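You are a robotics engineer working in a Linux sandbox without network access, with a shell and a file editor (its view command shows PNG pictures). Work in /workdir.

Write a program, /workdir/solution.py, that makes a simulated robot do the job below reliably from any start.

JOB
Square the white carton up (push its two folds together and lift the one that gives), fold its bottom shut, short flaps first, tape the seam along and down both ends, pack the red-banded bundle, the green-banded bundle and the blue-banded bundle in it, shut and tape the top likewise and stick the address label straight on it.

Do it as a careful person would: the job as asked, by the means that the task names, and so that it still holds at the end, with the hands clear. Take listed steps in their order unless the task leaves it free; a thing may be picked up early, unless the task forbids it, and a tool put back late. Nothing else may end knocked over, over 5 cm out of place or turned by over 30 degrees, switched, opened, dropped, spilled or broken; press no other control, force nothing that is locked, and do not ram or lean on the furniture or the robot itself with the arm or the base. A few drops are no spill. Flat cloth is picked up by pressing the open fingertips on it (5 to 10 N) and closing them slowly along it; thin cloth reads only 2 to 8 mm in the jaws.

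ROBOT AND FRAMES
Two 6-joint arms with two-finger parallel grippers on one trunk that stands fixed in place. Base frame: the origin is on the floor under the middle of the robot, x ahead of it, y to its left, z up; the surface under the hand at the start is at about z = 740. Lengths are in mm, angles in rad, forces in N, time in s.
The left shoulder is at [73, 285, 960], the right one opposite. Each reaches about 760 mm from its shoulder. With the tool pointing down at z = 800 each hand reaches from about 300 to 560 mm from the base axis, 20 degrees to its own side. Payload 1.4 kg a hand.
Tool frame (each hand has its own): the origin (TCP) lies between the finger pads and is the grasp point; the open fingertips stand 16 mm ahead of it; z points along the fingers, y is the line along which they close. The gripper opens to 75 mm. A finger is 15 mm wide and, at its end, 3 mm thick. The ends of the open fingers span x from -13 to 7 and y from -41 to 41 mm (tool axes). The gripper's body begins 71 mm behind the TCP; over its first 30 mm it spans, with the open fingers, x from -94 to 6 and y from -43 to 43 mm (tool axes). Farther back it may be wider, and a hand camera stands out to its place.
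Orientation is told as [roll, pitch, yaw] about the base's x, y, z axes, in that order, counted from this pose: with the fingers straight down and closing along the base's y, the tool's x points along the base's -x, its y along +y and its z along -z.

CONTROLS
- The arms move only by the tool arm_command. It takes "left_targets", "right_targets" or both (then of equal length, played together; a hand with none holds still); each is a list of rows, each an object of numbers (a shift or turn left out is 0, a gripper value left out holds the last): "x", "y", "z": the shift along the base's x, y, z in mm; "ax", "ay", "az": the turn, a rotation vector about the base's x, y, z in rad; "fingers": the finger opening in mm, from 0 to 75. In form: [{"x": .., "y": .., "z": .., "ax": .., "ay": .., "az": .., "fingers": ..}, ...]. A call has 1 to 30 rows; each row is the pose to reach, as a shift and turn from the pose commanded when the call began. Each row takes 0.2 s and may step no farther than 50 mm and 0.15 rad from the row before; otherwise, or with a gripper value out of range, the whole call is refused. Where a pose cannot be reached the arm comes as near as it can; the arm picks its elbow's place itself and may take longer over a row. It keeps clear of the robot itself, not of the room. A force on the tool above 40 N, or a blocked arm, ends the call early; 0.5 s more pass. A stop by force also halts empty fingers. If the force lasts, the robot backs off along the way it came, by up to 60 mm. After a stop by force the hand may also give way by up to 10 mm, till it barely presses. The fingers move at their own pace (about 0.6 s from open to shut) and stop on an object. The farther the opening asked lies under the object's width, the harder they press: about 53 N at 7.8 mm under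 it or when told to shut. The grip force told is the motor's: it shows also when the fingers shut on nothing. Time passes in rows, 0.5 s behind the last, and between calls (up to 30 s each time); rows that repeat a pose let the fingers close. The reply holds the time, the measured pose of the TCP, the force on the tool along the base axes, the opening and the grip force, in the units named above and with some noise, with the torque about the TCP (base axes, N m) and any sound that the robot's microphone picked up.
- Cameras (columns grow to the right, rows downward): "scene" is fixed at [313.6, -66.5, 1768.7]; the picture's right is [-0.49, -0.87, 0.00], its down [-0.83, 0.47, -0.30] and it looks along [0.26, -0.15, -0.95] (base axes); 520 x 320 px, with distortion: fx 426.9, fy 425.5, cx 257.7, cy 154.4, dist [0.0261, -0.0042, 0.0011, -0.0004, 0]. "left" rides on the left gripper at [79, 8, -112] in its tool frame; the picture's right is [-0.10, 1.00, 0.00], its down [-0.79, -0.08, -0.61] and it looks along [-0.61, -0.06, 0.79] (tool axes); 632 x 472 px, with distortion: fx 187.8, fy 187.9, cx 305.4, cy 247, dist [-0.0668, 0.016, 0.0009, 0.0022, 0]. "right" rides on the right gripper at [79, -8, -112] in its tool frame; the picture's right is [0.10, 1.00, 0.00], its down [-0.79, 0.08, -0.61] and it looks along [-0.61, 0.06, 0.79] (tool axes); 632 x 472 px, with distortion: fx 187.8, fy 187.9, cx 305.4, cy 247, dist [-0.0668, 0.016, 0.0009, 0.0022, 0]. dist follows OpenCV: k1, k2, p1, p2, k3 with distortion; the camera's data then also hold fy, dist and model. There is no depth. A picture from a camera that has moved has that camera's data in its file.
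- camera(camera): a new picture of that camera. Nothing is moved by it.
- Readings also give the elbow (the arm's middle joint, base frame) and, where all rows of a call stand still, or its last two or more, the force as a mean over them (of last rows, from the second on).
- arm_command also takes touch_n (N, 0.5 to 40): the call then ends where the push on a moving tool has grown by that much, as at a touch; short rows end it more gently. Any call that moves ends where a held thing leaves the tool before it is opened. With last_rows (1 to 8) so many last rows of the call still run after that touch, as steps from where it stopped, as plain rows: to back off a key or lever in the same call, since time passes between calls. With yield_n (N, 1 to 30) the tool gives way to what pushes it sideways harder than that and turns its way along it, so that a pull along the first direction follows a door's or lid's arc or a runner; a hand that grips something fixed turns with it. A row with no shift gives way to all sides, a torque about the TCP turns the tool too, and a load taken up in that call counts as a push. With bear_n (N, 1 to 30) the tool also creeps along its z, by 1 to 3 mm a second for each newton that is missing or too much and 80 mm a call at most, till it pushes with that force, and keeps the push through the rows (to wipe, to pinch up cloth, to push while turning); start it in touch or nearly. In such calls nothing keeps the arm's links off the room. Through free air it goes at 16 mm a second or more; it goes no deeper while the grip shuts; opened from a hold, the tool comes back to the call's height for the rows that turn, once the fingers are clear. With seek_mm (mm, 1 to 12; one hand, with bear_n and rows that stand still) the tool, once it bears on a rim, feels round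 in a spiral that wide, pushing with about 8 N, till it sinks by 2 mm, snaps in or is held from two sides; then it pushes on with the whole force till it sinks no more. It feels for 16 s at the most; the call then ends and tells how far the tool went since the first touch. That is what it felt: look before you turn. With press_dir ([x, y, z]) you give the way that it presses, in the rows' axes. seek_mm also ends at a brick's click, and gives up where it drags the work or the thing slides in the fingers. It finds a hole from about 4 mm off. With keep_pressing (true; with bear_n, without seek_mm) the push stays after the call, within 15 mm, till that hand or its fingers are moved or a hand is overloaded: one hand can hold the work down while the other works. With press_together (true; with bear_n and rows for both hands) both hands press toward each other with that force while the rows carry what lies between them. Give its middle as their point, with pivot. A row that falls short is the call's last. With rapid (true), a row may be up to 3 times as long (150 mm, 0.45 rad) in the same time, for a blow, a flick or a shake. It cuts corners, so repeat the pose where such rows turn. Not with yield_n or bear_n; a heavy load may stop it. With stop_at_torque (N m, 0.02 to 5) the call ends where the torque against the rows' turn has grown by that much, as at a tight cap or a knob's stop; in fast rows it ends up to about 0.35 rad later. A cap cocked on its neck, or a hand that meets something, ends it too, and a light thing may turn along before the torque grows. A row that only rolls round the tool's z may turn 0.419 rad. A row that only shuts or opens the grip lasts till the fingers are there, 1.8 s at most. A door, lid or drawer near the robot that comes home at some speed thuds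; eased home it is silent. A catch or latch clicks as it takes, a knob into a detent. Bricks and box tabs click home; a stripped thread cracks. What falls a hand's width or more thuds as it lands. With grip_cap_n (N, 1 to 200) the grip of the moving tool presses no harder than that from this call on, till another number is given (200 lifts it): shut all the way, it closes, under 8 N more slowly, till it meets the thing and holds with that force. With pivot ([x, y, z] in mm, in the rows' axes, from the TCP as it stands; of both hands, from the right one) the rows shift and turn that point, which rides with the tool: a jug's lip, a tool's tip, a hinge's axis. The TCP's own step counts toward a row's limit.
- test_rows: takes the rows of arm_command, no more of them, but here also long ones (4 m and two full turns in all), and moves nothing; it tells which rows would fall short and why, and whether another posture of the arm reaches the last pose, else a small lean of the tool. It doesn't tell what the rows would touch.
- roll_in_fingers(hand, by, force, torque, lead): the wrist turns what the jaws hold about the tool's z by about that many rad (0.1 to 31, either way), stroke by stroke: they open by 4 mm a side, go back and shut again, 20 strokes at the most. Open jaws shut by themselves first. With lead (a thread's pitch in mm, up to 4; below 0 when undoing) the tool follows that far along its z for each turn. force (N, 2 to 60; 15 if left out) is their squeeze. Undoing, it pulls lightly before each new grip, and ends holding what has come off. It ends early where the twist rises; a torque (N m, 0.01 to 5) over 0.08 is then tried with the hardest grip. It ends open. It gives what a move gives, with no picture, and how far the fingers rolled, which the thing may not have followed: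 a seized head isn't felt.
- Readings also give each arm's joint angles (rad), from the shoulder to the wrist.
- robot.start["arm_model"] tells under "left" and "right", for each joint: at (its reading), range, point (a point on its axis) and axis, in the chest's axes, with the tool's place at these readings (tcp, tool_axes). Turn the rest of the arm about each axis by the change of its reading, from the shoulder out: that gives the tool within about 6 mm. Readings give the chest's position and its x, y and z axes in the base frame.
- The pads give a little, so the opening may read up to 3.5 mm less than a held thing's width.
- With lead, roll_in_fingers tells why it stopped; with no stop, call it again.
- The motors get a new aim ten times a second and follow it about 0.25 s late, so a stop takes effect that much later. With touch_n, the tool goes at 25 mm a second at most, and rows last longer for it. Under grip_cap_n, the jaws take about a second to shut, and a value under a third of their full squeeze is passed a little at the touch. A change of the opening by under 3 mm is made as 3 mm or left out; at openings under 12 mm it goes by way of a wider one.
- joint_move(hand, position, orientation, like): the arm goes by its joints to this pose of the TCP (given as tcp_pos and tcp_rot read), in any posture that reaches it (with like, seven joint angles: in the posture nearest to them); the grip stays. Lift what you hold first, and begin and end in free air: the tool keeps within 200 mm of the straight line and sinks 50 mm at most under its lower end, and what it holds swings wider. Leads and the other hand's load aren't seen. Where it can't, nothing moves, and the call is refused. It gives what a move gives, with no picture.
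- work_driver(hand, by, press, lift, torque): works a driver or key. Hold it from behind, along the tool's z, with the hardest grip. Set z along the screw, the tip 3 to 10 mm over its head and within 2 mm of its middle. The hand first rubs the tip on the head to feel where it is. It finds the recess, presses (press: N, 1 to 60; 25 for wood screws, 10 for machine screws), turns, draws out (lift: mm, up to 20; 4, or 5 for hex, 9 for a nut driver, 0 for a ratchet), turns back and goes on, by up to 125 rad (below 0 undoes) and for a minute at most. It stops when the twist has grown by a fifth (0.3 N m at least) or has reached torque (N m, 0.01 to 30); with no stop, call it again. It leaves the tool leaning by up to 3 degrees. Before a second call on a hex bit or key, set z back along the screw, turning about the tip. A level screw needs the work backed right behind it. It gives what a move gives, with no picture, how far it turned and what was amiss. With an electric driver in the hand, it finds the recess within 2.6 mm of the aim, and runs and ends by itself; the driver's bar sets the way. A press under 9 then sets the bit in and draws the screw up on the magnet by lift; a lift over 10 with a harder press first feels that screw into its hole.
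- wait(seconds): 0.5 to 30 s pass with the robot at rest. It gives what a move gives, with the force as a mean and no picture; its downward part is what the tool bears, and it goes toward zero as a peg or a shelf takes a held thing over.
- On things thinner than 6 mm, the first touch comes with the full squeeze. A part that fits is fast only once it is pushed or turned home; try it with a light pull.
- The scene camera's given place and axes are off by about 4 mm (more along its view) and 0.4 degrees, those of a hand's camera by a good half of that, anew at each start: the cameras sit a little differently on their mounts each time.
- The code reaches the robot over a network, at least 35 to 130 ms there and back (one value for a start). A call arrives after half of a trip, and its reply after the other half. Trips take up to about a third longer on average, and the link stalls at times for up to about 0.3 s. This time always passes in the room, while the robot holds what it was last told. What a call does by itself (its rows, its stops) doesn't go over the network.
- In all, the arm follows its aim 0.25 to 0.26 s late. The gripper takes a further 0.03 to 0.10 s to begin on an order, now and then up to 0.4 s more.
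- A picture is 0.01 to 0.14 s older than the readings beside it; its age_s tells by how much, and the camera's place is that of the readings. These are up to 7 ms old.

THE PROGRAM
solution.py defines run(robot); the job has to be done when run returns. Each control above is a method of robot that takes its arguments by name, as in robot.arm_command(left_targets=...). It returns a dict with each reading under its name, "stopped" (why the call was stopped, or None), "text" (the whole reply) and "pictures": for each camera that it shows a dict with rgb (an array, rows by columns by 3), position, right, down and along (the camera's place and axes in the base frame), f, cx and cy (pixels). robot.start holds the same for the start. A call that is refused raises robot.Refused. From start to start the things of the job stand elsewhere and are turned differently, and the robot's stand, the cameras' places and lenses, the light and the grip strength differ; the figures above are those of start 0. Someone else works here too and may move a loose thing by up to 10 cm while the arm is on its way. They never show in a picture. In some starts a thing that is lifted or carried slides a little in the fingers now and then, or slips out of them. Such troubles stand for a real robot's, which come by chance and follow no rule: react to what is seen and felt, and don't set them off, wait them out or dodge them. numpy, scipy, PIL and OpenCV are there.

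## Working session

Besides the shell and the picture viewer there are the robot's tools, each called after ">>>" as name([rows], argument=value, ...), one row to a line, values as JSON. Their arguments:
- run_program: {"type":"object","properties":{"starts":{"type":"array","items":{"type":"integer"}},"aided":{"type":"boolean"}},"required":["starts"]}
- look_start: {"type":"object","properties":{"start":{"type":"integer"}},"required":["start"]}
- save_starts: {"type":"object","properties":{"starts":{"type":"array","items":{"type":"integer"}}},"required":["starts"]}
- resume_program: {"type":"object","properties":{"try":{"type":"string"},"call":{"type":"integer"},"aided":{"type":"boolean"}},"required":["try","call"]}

Start 0 reads:
t: 0.0
left_tcp_pos: [273.5, 17.4, 956.1]
left_tcp_rot: [-0.002, -0.007, -0.004]
left_contact_force: [0.0, -0.2, -0.1]
left_moment: [0.0, 0.01, -0.01]
left_opening: 75.1
left_grasp_force: 0.2
left_joint angles: [0.834, 0.424, 0.0, 1.403, 1.307, 1.574, 0.831]
left_elbow: [146.1, 205.0, 1201.0]
right_tcp_pos: [347.7, -399.8, 954.5]
right_tcp_rot: [-0.005, 0.002, 0.007]
right_contact_force: [0.8, 0.0, 0.3]
right_moment: [0.01, 0.01, -0.01]
right_opening: 75.1
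right_grasp_force: 0.2
right_joint angles: [-0.29, 0.288, 0.0, 1.597, 1.258, 1.576, -0.297]
right_elbow: [150.9, -326.8, 1213.0]
chest position: [-0.0, 0.0, 959.9]
chest axes: [[1.0, -0.0002, 0.0], [0.0002, 1.0, 0.0], [0.0, 0.0, 1.0]]
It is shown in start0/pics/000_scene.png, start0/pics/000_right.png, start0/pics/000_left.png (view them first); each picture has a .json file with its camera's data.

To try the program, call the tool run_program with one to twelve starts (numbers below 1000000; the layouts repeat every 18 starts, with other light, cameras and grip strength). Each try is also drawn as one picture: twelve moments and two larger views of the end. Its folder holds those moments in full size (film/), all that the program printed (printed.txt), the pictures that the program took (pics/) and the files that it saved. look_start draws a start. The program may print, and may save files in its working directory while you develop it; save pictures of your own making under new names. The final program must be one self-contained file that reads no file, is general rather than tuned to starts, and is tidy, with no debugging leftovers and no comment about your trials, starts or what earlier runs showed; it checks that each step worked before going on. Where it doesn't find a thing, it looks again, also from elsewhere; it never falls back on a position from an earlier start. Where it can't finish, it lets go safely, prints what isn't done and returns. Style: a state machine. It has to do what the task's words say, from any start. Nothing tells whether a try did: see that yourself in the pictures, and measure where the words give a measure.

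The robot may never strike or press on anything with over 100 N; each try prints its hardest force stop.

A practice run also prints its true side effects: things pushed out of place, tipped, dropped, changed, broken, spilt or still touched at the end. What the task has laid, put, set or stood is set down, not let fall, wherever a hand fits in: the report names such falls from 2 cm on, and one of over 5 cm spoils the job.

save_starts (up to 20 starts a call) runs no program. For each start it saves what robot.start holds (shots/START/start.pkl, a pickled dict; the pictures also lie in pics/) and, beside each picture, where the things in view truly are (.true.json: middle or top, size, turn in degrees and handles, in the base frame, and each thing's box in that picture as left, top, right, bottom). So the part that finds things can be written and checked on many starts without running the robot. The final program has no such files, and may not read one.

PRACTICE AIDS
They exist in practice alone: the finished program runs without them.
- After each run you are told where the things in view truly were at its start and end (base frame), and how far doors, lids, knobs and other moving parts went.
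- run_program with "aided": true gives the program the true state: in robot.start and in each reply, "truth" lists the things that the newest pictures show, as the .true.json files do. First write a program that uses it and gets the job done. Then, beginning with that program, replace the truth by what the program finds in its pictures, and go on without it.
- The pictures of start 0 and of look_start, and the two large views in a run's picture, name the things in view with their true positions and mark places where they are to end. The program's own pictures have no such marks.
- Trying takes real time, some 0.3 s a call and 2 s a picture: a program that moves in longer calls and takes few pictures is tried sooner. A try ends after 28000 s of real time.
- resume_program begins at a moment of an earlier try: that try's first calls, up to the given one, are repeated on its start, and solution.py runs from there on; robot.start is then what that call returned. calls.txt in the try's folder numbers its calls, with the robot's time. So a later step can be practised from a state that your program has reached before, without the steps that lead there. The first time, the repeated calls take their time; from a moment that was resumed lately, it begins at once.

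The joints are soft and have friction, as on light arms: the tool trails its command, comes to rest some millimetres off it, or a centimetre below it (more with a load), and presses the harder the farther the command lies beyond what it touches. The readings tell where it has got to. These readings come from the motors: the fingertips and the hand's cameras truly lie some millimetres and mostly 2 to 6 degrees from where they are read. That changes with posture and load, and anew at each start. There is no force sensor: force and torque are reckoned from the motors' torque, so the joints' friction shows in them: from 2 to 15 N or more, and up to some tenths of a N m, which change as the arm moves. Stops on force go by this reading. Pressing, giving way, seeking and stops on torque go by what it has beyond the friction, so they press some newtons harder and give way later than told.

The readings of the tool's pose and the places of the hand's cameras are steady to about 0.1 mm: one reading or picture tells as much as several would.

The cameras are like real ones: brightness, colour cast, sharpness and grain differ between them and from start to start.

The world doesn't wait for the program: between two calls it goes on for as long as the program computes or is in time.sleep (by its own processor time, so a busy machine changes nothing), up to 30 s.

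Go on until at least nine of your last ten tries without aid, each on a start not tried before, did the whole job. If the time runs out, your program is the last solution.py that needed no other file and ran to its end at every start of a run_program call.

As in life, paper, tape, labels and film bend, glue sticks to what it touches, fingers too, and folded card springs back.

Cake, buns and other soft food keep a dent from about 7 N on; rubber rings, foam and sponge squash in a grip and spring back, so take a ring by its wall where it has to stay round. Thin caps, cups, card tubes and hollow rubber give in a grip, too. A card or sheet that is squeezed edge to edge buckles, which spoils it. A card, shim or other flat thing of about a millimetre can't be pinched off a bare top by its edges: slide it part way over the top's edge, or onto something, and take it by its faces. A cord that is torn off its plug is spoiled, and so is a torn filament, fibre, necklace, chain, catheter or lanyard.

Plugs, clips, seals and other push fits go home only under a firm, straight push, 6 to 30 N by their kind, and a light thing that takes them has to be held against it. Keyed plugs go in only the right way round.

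```bash
cd /workdir && ls -laR . | head -50 && nproc && free -g && python3 -V
```

```text
.:
total 16
drwxr-xr-x  4 agent agent 4096 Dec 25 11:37 .
drwxr-xr-x 22 root  root  4096 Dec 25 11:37 ..
drwxr-xr-x  2 agent agent 4096 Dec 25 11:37 pics
drwxr-xr-x  3 agent agent 4096 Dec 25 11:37 start0

./pics:
total 8
drwxr-xr-x 2 agent agent 4096 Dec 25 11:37 .
drwxr-xr-x 4 agent agent 4096 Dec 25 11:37 ..

./start0:
total 12
drwxr-xr-x 3 agent agent 4096 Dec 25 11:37 .
drwxr-xr-x 4 agent agent 4096 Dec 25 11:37 ..
drwxr-xr-x 2 agent agent 4096 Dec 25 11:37 pics

./start0/pics:
total 1064
drwxr-xr-x 2 agent agent   4096 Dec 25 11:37 .
drwxr-xr-x 3 agent agent   4096 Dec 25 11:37 ..
-rw-r--r-- 1 agent agent    273 Jan  1  1970 000_left.json
-rw-r--r-- 1 agent agent 432782 Jan  1  1970 000_left.png
-rw-r--r-- 1 agent agent    274 Jan  1  1970 000_right.json
-rw-r--r-- 1 agent agent 377074 Jan  1  1970 000_right.png
-rw-r--r-- 1 agent agent    276 Jan  1  1970 000_scene.json
-rw-r--r-- 1 agent agent 253653 Jan  1  1970 000_scene.png
2
               total        used        free      shared  buff/cache   available
Mem:               3           0           3           0           0           3
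Swap:              0           0           0
Python 3.13.15
```

View /workdir/start0/pics/000_scene.png

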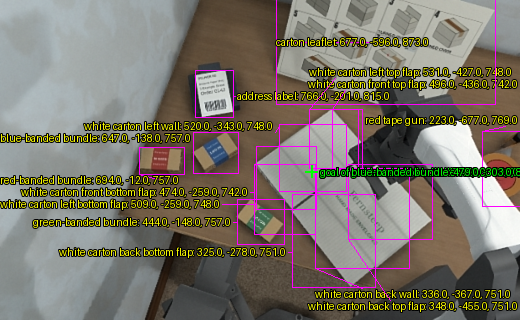

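View /workdir/start0/pics/000_right.png

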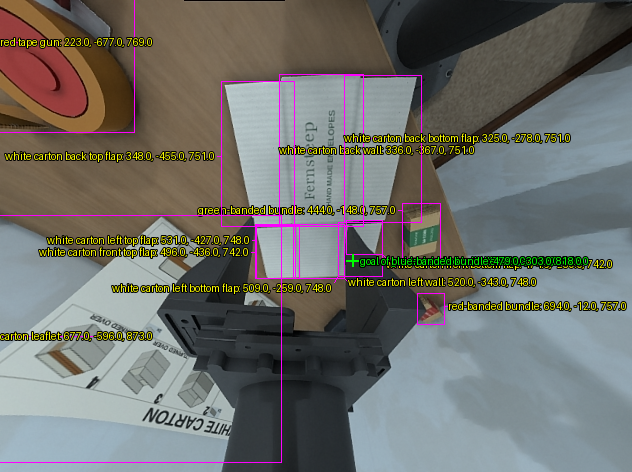

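View /workdir/start0/pics/000_left.png

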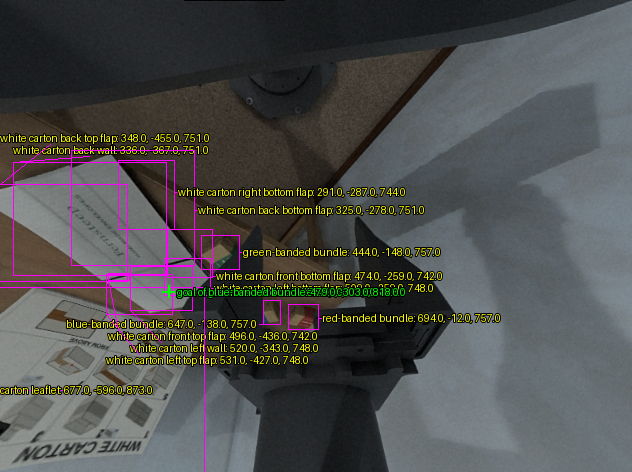

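>>> save_starts(starts=[0,1,2,3,4,5,6,7,8,9,10,11,12,13,14,15,16,17])

```text
shots/0: start.pkl, pics/000_scene.true.json, pics/000_right.true.json, pics/000_left.true.json
shots/1: start.pkl, pics/000_scene.true.json, pics/000_right.true.json, pics/000_left.true.json
shots/2: start.pkl, pics/000_scene.true.json, pics/000_right.true.json, pics/000_left.true.json
shots/3: start.pkl, pics/000_scene.true.json, pics/000_right.true.json, pics/000_left.true.json
shots/4: start.pkl, pics/000_scene.true.json, pics/000_right.true.json, pics/000_left.true.json
shots/5: start.pkl, pics/000_scene.true.json, pics/000_right.true.json, pics/000_left.true.json
shots/6: start.pkl, pics/000_scene.true.json, pics/000_right.true.json, pics/000_left.true.json
shots/7: start.pkl, pics/000_scene.true.json, pics/000_right.true.json, pics/000_left.true.json
shots/8: start.pkl, pics/000_scene.true.json, pics/000_right.true.json, pics/000_left.true.json
shots/9: start.pkl, pics/000_scene.true.json, pics/000_right.true.json, pics/000_left.true.json
shots/10: start.pkl, pics/000_scene.true.json, pics/000_right.true.json, pics/000_left.true.json
shots/11: start.pkl, pics/000_scene.true.json, pics/000_right.true.json, pics/000_left.true.json
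shots/12: start.pkl, pics/000_scene.true.json, pics/000_right.true.json, pics/000_left.true.json
shots/13: start.pkl, pics/000_scene.true.json, pics/000_right.true.json, pics/000_left.true.json
shots/14: start.pkl, pics/000_scene.true.json, pics/000_right.true.json, pics/000_left.true.json
shots/15: start.pkl, pics/000_scene.true.json, pics/000_right.true.json, pics/000_left.true.json
shots/16: start.pkl, pics/000_scene.true.json, pics/000_right.true.json, pics/000_left.true.json
shots/17: start.pkl, pics/000_scene.true.json, pics/000_right.true.json, pics/000_left.true.json
```

```bash
cd /workdir && cat start0/pics/*.json; ls -R shots | head -30; pip list 2>/dev/null
```

```text
{"position": [192.9, 25.6, 1067.0], "right": [0.0997, 0.995, -0.0024], "down": [0.7821, -0.0769, 0.6184], "along": [0.6152, -0.0635, -0.7858], "f": 187.8, "cx": 305.4, "cy": 247.0, "fy": 187.9, "dist": [-0.0668, 0.016, 0.0009, 0.0022, 0], "model": "radial", "age_s": 0.037}{"position": [268.1, -408.0, 1066.1], "right": [-0.106, 0.9943, -0.0045], "down": [0.7867, 0.0866, 0.6112], "along": [0.6082, 0.0612, -0.7915], "f": 187.8, "cx": 305.4, "cy": 247.0, "fy": 187.9, "dist": [-0.0668, 0.016, 0.0009, 0.0022, 0], "model": "radial", "age_s": 0.045}{"position": [313.6, -66.5, 1768.7], "right": [-0.4928, -0.8701, 0.0], "down": [-0.8296, 0.4699, -0.3017], "along": [0.2625, -0.1487, -0.9534], "f": 426.9, "cx": 257.7, "cy": 154.4, "fy": 425.5, "dist": [0.0261, -0.0042, 0.0011, -0.0004, 0], "model": "radial", "age_s": 0.022}shots:
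0
1
10
11
12
13
14
15
16
17
2
3
4
5
6
7
8
9

shots/0:
pics
start.pkl

shots/0/pics:
000_left.json
000_left.png
000_left.true.json
000_right.json
000_right.png
```

```bash
cd /workdir && python3 -c "
import pickle,json,pprint
s=pickle.load(open('shots/0/start.pkl','rb'))
for k,v in s.items():
    if k=='pictures':
        for c,p in v.items(): print(c,{a:(b if a!='rgb' else b.shape) for a,b in p.items()})
    else: print(k,':',v)
for c in ['scene','right','left']:
    print(c)
    d=json.load(open(f'shots/0/pics/000_{c}.true.json'))
    if isinstance(d,list):
        for t in d: print('  ',t)
    else: pprint.pprint(d)
import numpy,scipy,cv2,PIL
print(numpy.__version__,scipy.__version__,cv2.__version__,PIL.__version__)
"; python3 -c "import matplotlib; print(matplotlib.__version__)"; python3 -c "import mujoco"; which gcc g++ cc
```

```text
stopped : None
text : t: 0.0
left_tcp_pos: [273.5, 17.4, 956.1]
left_tcp_rot: [-0.002, -0.007, -0.004]
left_contact_force: [0.0, -0.2, -0.1]
left_moment: [0.0, 0.01, -0.01]
left_opening: 75.1
left_grasp_force: 0.2
left_joint angles: [0.834, 0.424, 0.0, 1.403, 1.307, 1.574, 0.831]
left_elbow: [146.1, 205.0, 1201.0]
right_tcp_pos: [347.7, -399.8, 954.5]
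right_tcp_rot: [-0.005, 0.002, 0.007]
right_contact_force: [0.8, 0.0, 0.3]
right_moment: [0.01, 0.01, -0.01]
right_opening: 75.1
right_grasp_force: 0.2
right_joint angles: [-0.29, 0.288, 0.0, 1.597, 1.258, 1.576, -0.297]
right_elbow: [150.9, -326.8, 1213.0]
chest position: [-0.0, 0.0, 959.9]
chest axes: [[1.0, -0.0002, 0.0], [0.0002, 1.0, 0.0], [0.0, 0.0, 1.0]]
t : 0.0
left_tcp_pos : [273.5, 17.4, 956.1]
left_tcp_rot : [-0.002, -0.007, -0.004]
left_contact_force : [0.0, -0.2, -0.1]
left_moment : [0.0, 0.01, -0.01]
left_opening : 75.1
left_grasp_force : 0.2
left_joint angles : [0.834, 0.424, 0.0, 1.403, 1.307, 1.574, 0.831]
left_elbow : [146.1, 205.0, 1201.0]
right_tcp_pos : [347.7, -399.8, 954.5]
right_tcp_rot : [-0.005, 0.002, 0.007]
right_contact_force : [0.8, 0.0, 0.3]
right_moment : [0.01, 0.01, -0.01]
right_opening : 75.1
right_grasp_force : 0.2
right_joint angles : [-0.29, 0.288, 0.0, 1.597, 1.258, 1.576, -0.297]
right_elbow : [150.9, -326.8, 1213.0]
chest position : [-0.0, 0.0, 959.9]
chest axes : [[1.0, -0.0002, 0.0], [0.0002, 1.0, 0.0], [0.0, 0.0, 1.0]]
scene {'position': array([ 313.6,  -66.5, 1768.7]), 'right': array([-0.4928, -0.8701,  0.    ]), 'down': array([-0.8296,  0.4699, -0.3017]), 'along': array([ 0.2625, -0.1487, -0.9534]), 'f': 426.9, 'cx': 257.7, 'cy': 154.4, 'fy': 425.5, 'dist': array([ 0.0261, -0.0042,  0.0011, -0.0004,  0.    ]), 'model': 'radial', 'age_s': 0.022, 'rgb': (320, 520, 3)}
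right {'position': array([ 268.1, -408. , 1066.1]), 'right': array([-0.106 ,  0.9943, -0.0045]), 'down': array([0.7867, 0.0866, 0.6112]), 'along': array([ 0.6082,  0.0612, -0.7915]), 'f': 187.8, 'cx': 305.4, 'cy': 247.0, 'fy': 187.9, 'dist': array([-0.0668,  0.016 ,  0.0009,  0.0022,  0.    ]), 'model': 'radial', 'age_s': 0.045, 'rgb': (472, 632, 3)}
left {'position': array([ 192.9,   25.6, 1067. ]), 'right': array([ 0.0997,  0.995 , -0.0024]), 'down': array([ 0.7821, -0.0769,  0.6184]), 'along': array([ 0.6152, -0.0635, -0.7858]), 'f': 187.8, 'cx': 305.4, 'cy': 247.0, 'fy': 187.9, 'dist': array([-0.0668,  0.016 ,  0.0009,  0.0022,  0.    ]), 'model': 'radial', 'age_s': 0.037, 'rgb': (472, 632, 3)}
arm_model : {'left': {'at': [0.83392, 0.42359, 0.0, 1.40359, 1.30812, 1.57394, 0.83008], 'range': [[-2.58309, 3.01942], [-1.53589, 2.05949], [0.0, 0.0], [0.03491, 3.05433], [-1.53589, 1.53589], [0.03491, 3.10669], [-2.05949, 2.05949]], 'point': [[60.0, 300.0, -40.9], [73.4, 285.2, 0.0], [73.4, 285.2, 0.0], [146.4, 204.8, 240.7], [315.8, 18.0, 236.6], [342.7, -11.5, 162.8], [316.4, 17.6, 127.3]], 'axis': [[0.0, 0.0, -1.0], [0.7405, 0.672, 0.0], [0.0, 0.0, 0.0], [0.7405, 0.672, 0.0], [0.7405, 0.672, 0.0], [0.672, -0.7405, 0.0064], [-0.0067, 0.0025, 1.0]], 'slides': [False, False, False, False, False, False, False], 'tcp': [273.3, 17.5, -4.0], 'tool_axes': [[-1.0, 0.0038, -0.0067], [0.0038, 1.0, -0.0025], [0.0067, -0.0025, -1.0]]}, 'right': {'at': [-0.28938, 0.28711, 0.0, 1.59733, 1.25751, 1.57551, -0.29653], 'range': [[-2.58309, 3.01942], [-1.53589, 2.05949], [0.0, 0.0], [0.03491, 3.05433], [-1.53589, 1.53589], [0.03491, 3.10669], [-2.05949, 2.05949]], 'point': [[60.0, -300.0, -40.9], [79.2, -305.7, 0.0], [79.2, -305.7, 0.0], [150.8, -327.0, 253.2], [391.9, -398.8, 234.7], [429.8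, -410.1, 160.6], [391.9, -399.0, 125.4]], 'axis': [[0.0, 0.0, 1.0], [0.2853, 0.9584, 0.0], [0.0, 0.0, 0.0], [0.2853, 0.9584, 0.0], [0.2853, 0.9584, 0.0], [-0.9584, 0.2853, 0.0004], [-0.0017, -0.0044, -1.0]], 'slides': [False, False, False, False, False, False, False], 'tcp': [347.6, -399.9, -5.6], 'tool_axes': [[-1.0, -0.0071, 0.0018], [-0.0071, 1.0, -0.0044], [-0.0017, -0.0044, -1.0]]}}
scene
{'things': [{'box': [139, 147, 184, 174],
             'centre': [694.0, -12.0, 757.0],
             'foot_top_z': [740.0, 774.0],
             'name': 'red-banded bundle',
             'size': [98.0, 55.0, 34.0],
             'tilt': 0,
             'yaw': -123.0},
            {'name': 'white carton inside',
             'size': [208.0, 138.0],
             'top': [479.0, -303.0, 818.0],
             'yaw': -173.0},
            {'box': [237, 199, 284, 244],
             'centre': [444.0, -148.0, 757.0],
             'foot_top_z': [740.0, 774.0],
             'name': 'green-banded bundle',
             'size': [98.0, 55.0, 34.0],
             'tilt': 0,
             'yaw': -157.0},
            {'box': [193, 132, 238, 173],
             'centre': [647.0, -138.0, 757.0],
             'foot_top_z': [740.0, 774.0],
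             'name': 'blue-banded bundle',
             'size': [98.0, 55.0, 34.0],
             'tilt': 0,
             'yaw': 94.0},
            {'box': [195, 70, 233, 117],
             'centre': [766.0, -201.0, 815.0],
             'foot_top_z': [814.0, 816.0],
             'name': 'address label',
             'size': [76.0, 114.0, 0.0],
             'tilt': 0,
             'yaw': -109.0},
            {'axis': [-0.13, 0.99, 0.0],
             'box': [315, 168, 409, 268],
             'centre': [336.0, -367.0, 751.0],
             'moves': 'turns',
             'name': 'white carton back wall',
             'now': 178.0,
             'pivot': [227.0, -380.0, 749.0],
             'shut_open': [90.0, 0.0]},
            {'axis': [0.99, 0.13, 0.0],
             'box': [348, 164, 432, 239],
             'centre': [348.0, -455.0, 751.0],
             'handles': [[351.0, -484.0, 751.0]],
             'moves': 'turns',
             'name': 'white carton back top flap',
             'now': 0.0,
             'pivot': [343.0, -417.0, 751.0],
             'shut_open': [90.0, 0.0]},
            {'axis': [-0.99, -0.13, 0.0],
             'box': [292, 194, 375, 287],
             'centre': [325.0, -278.0, 751.0],
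             'handles': [[286.0, -253.0, 751.0]],
             'moves': 'turns',
             'name': 'white carton back bottom flap',
             'now': 0.0,
             'pivot': [330.0, -316.0, 751.0],
             'shut_open': [90.0, 0.0]},
            {'axis': [0.99, 0.13, -0.03],
             'centre': [291.0, -287.0, 744.0],
             'handles': [[311.0, -254.0, 744.0]],
             'moves': 'turns',
             'name': 'white carton right bottom flap',
             'now': -0.0,
             'pivot': [296.0, -325.0, 744.0],
             'shut_open': [90.0, 0.0]},
            {'axis': [-0.99, -0.13, 0.0],
             'box': [332, 109, 358, 169],
             'centre': [496.0, -436.0, 742.0],
             'handles': [[500.0, -465.0, 742.0]],
             'moves': 'turns',
             'name': 'white carton front top flap',
             'now': 0.0,
             'pivot': [491.0, -398.0, 742.0],
             'shut_open': [90.0, 0.0]},
            {'axis': [-0.13, 0.99, 0.0],
             'box': [279, 124, 346, 191],
             'centre': [520.0, -343.0, 748.0],
             'moves': 'turns',
             'name': 'white carton left wall',
             'now': 2.0,
             'pivot': [445.0, -353.0, 749.0],
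             'shut_open': [90.0, 0.0]},
            {'axis': [0.99, 0.13, -0.03],
             'box': [309, 109, 362, 168],
             'centre': [531.0, -427.0, 748.0],
             'handles': [[534.0, -457.0, 748.0]],
             'moves': 'turns',
             'name': 'white carton left top flap',
             'now': 0.0,
             'pivot': [526.0, -389.0, 748.0],
             'shut_open': [90.0, 0.0]},
            {'axis': [0.99, 0.13, 0.0],
             'box': [254, 164, 315, 234],
             'centre': [474.0, -259.0, 742.0],
             'handles': [[505.0, -225.0, 742.0]],
             'moves': 'turns',
             'name': 'white carton front bottom flap',
             'now': 0.0,
             'pivot': [479.0, -297.0, 742.0],
             'shut_open': [90.0, 0.0]},
            {'axis': [-0.99, -0.13, 0.03],
             'box': [256, 146, 316, 209],
             'centre': [509.0, -259.0, 748.0],
             'handles': [[482.0, -232.0, 749.0]],
             'moves': 'turns',
             'name': 'white carton left bottom flap',
             'now': 0.0,
             'pivot': [514.0, -297.0, 748.0],
             'shut_open': [90.0, 0.0]},
            {'box': [482, 131, 528, 206],
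             'centre': [223.0, -677.0, 769.0],
             'foot_top_z': [740.0, 798.0],
             'handles': [[137.0, -636.0, 769.0]],
             'name': 'red tape gun',
             'size': [307.0, 125.0, 58.0],
             'tilt': 0,
             'yaw': -36.0},
            {'box': [276, -14, 495, 104],
             'centre': [677.0, -596.0, 873.0],
             'foot_top_z': [740.0, 1005.0],
             'name': 'carton leaflet',
             'size': [420.0, 193.0, 265.0],
             'tilt': 0,
             'yaw': -139.0}],
 'time_s': 0.0}
right
{'things': [{'box': [417, 293, 444, 324],
             'centre': [694.0, -12.0, 757.0],
             'foot_top_z': [740.0, 774.0],
             'name': 'red-banded bundle',
             'size': [98.0, 55.0, 34.0],
             'tilt': 0,
             'yaw': -123.0},
            {'name': 'white carton inside',
             'size': [208.0, 138.0],
             'top': [479.0, -303.0, 818.0],
             'yaw': -173.0},
            {'box': [402, 203, 440, 258],
             'centre': [444.0, -148.0, 757.0],
             'foot_top_z': [740.0, 774.0],
             'name': 'green-banded bundle',
             'size': [98.0, 55.0, 34.0],
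             'tilt': 0,
             'yaw': -157.0},
            {'centre': [647.0, -138.0, 757.0],
             'foot_top_z': [740.0, 774.0],
             'name': 'blue-banded bundle',
             'size': [98.0, 55.0, 34.0],
             'tilt': 0,
             'yaw': 94.0},
            {'centre': [766.0, -201.0, 815.0],
             'foot_top_z': [814.0, 816.0],
             'name': 'address label',
             'size': [76.0, 114.0, 0.0],
             'tilt': 0,
             'yaw': -109.0},
            {'axis': [-0.13, 0.99, 0.0],
             'box': [279, 74, 363, 226],
             'centre': [336.0, -367.0, 751.0],
             'moves': 'turns',
             'name': 'white carton back wall',
             'now': 178.0,
             'pivot': [227.0, -380.0, 749.0],
             'shut_open': [90.0, 0.0]},
            {'axis': [0.99, 0.13, 0.0],
             'box': [221, 81, 294, 226],
             'centre': [348.0, -455.0, 751.0],
             'handles': [[351.0, -484.0, 751.0]],
             'moves': 'turns',
             'name': 'white carton back top flap',
             'now': 0.0,
             'pivot': [343.0, -417.0, 751.0],
             'shut_open': [90.0, 0.0]},
            {'axis': [-0.99, -0.13, 0.0],
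             'box': [344, 75, 421, 222],
             'centre': [325.0, -278.0, 751.0],
             'handles': [[286.0, -253.0, 751.0]],
             'moves': 'turns',
             'name': 'white carton back bottom flap',
             'now': 0.0,
             'pivot': [330.0, -316.0, 751.0],
             'shut_open': [90.0, 0.0]},
            {'axis': [0.99, 0.13, -0.03],
             'centre': [291.0, -287.0, 744.0],
             'handles': [[311.0, -254.0, 744.0]],
             'moves': 'turns',
             'name': 'white carton right bottom flap',
             'now': -0.0,
             'pivot': [296.0, -325.0, 744.0],
             'shut_open': [90.0, 0.0]},
            {'axis': [-0.99, -0.13, 0.0],
             'box': [255, 224, 293, 278],
             'centre': [496.0, -436.0, 742.0],
             'handles': [[500.0, -465.0, 742.0]],
             'moves': 'turns',
             'name': 'white carton front top flap',
             'now': 0.0,
             'pivot': [491.0, -398.0, 742.0],
             'shut_open': [90.0, 0.0]},
            {'axis': [-0.13, 0.99, 0.0],
             'box': [295, 224, 344, 278],
             'centre': [520.0, -343.0, 748.0],
             'moves': 'turns',
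             'name': 'white carton left wall',
             'now': 2.0,
             'pivot': [445.0, -353.0, 749.0],
             'shut_open': [90.0, 0.0]},
            {'axis': [0.99, 0.13, -0.03],
             'box': [256, 225, 299, 278],
             'centre': [531.0, -427.0, 748.0],
             'handles': [[534.0, -457.0, 748.0]],
             'moves': 'turns',
             'name': 'white carton left top flap',
             'now': 0.0,
             'pivot': [526.0, -389.0, 748.0],
             'shut_open': [90.0, 0.0]},
            {'axis': [0.99, 0.13, 0.0],
             'box': [346, 220, 382, 254],
             'centre': [474.0, -259.0, 742.0],
             'handles': [[505.0, -225.0, 742.0]],
             'moves': 'turns',
             'name': 'white carton front bottom flap',
             'now': 0.0,
             'pivot': [479.0, -297.0, 742.0],
             'shut_open': [90.0, 0.0]},
            {'axis': [-0.99, -0.13, 0.03],
             'box': [338, 222, 382, 276],
             'centre': [509.0, -259.0, 748.0],
             'handles': [[482.0, -232.0, 749.0]],
             'moves': 'turns',
             'name': 'white carton left bottom flap',
             'now': 0.0,
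             'pivot': [514.0, -297.0, 748.0],
             'shut_open': [90.0, 0.0]},
            {'box': [-92, -51, 134, 132],
             'centre': [223.0, -677.0, 769.0],
             'foot_top_z': [740.0, 798.0],
             'handles': [[137.0, -636.0, 769.0]],
             'name': 'red tape gun',
             'size': [307.0, 125.0, 58.0],
             'tilt': 0,
             'yaw': -36.0},
            {'box': [-64, 215, 281, 462],
             'centre': [677.0, -596.0, 873.0],
             'foot_top_z': [740.0, 1005.0],
             'name': 'carton leaflet',
             'size': [420.0, 193.0, 265.0],
             'tilt': 0,
             'yaw': -139.0}],
 'time_s': 0.0}
left
{'things': [{'box': [288, 304, 318, 329],
             'centre': [694.0, -12.0, 757.0],
             'foot_top_z': [740.0, 774.0],
             'name': 'red-banded bundle',
             'size': [98.0, 55.0, 34.0],
             'tilt': 0,
             'yaw': -123.0},
            {'name': 'white carton inside',
             'size': [208.0, 138.0],
             'top': [479.0, -303.0, 818.0],
             'yaw': -173.0},
            {'box': [201, 235, 239, 269],
             'centre': [444.0, -148.0, 757.0],
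             'foot_top_z': [740.0, 774.0],
             'name': 'green-banded bundle',
             'size': [98.0, 55.0, 34.0],
             'tilt': 0,
             'yaw': -157.0},
            {'box': [263, 300, 280, 324],
             'centre': [647.0, -138.0, 757.0],
             'foot_top_z': [740.0, 774.0],
             'name': 'blue-banded bundle',
             'size': [98.0, 55.0, 34.0],
             'tilt': 0,
             'yaw': 94.0},
            {'centre': [766.0, -201.0, 815.0],
             'foot_top_z': [814.0, 816.0],
             'name': 'address label',
             'size': [76.0, 114.0, 0.0],
             'tilt': 0,
             'yaw': -109.0},
            {'axis': [-0.13, 0.99, 0.0],
             'box': [13, 162, 166, 275],
             'centre': [336.0, -367.0, 751.0],
             'moves': 'turns',
             'name': 'white carton back wall',
             'now': 178.0,
             'pivot': [227.0, -380.0, 749.0],
             'shut_open': [90.0, 0.0]},
            {'axis': [0.99, 0.13, 0.0],
             'box': [-27, 184, 127, 281],
             'centre': [348.0, -455.0, 751.0],
             'handles': [[351.0, -484.0, 751.0]],
             'moves': 'turns',
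             'name': 'white carton back top flap',
             'now': 0.0,
             'pivot': [343.0, -417.0, 751.0],
             'shut_open': [90.0, 0.0]},
            {'axis': [-0.99, -0.13, 0.0],
             'box': [71, 150, 194, 265],
             'centre': [325.0, -278.0, 751.0],
             'handles': [[286.0, -253.0, 751.0]],
             'moves': 'turns',
             'name': 'white carton back bottom flap',
             'now': 0.0,
             'pivot': [330.0, -316.0, 751.0],
             'shut_open': [90.0, 0.0]},
            {'axis': [0.99, 0.13, -0.03],
             'box': [118, 160, 174, 229],
             'centre': [291.0, -287.0, 744.0],
             'handles': [[311.0, -254.0, 744.0]],
             'moves': 'turns',
             'name': 'white carton right bottom flap',
             'now': -0.0,
             'pivot': [296.0, -325.0, 744.0],
             'shut_open': [90.0, 0.0]},
            {'axis': [-0.99, -0.13, 0.0],
             'box': [108, 273, 129, 280],
             'centre': [496.0, -436.0, 742.0],
             'handles': [[500.0, -465.0, 742.0]],
             'moves': 'turns',
             'name': 'white carton front top flap',
             'now': 0.0,
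             'pivot': [491.0, -398.0, 742.0],
             'shut_open': [90.0, 0.0]},
            {'axis': [-0.13, 0.99, 0.0],
             'box': [130, 266, 192, 310],
             'centre': [520.0, -343.0, 748.0],
             'moves': 'turns',
             'name': 'white carton left wall',
             'now': 2.0,
             'pivot': [445.0, -353.0, 749.0],
             'shut_open': [90.0, 0.0]},
            {'axis': [0.99, 0.13, -0.03],
             'box': [106, 274, 172, 314],
             'centre': [531.0, -427.0, 748.0],
             'handles': [[534.0, -457.0, 748.0]],
             'moves': 'turns',
             'name': 'white carton left top flap',
             'now': 0.0,
             'pivot': [526.0, -389.0, 748.0],
             'shut_open': [90.0, 0.0]},
            {'axis': [0.99, 0.13, 0.0],
             'box': [167, 229, 212, 277],
             'centre': [474.0, -259.0, 742.0],
             'handles': [[505.0, -225.0, 742.0]],
             'moves': 'turns',
             'name': 'white carton front bottom flap',
             'now': 0.0,
             'pivot': [479.0, -297.0, 742.0],
             'shut_open': [90.0, 0.0]},
            {'axis': [-0.99, -0.13, 0.03],
             'box': [164, 258, 210, 295],
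             'centre': [509.0, -259.0, 748.0],
             'handles': [[482.0, -232.0, 749.0]],
             'moves': 'turns',
             'name': 'white carton left bottom flap',
             'now': 0.0,
             'pivot': [514.0, -297.0, 748.0],
             'shut_open': [90.0, 0.0]},
            {'centre': [223.0, -677.0, 769.0],
             'foot_top_z': [740.0, 798.0],
             'handles': [[137.0, -636.0, 769.0]],
             'name': 'red tape gun',
             'size': [307.0, 125.0, 58.0],
             'tilt': 0,
             'yaw': -36.0},
            {'box': [-72, 287, 204, 488],
             'centre': [677.0, -596.0, 873.0],
             'foot_top_z': [740.0, 1005.0],
             'name': 'carton leaflet',
             'size': [420.0, 193.0, 265.0],
             'tilt': 0,
             'yaw': -139.0}],
 'time_s': 0.0}
2.3.5 1.16.1 4.12.0 12.3.0Traceback (most recent call last):
  File "<string>", line 1, in <module>
    import matplotlib; print(matplotlib.__version__)
    ^^^^^^^^^^^^^^^^^
ModuleNotFoundError: No module named 'matplotlib'
which: no gcc in (/usr/local/sbin:/usr/local/bin:/usr/sbin:/usr/bin:/sbin:/bin)
which: no g++ in (/usr/local/sbin:/usr/local/bin:/usr/sbin:/usr/bin:/sbin:/bin)
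which: no cc in (/usr/local/sbin:/usr/local/bin:/usr/sbin:/usr/bin:/sbin:/bin)
```

```bash
cd /workdir && mkdir -p v && python3 -c "
from PIL import Image
for k in range(2):
    W=Image.new('RGB',(520*3,320*3))
    for i in range(9):
        W.paste(Image.open(f'shots/{k*9+i}/pics/000_scene.png'),((i%3)*520,(i//3)*320))
    W.save(f'v/scenes{k}.png')
"
```

```text
(no output)
```

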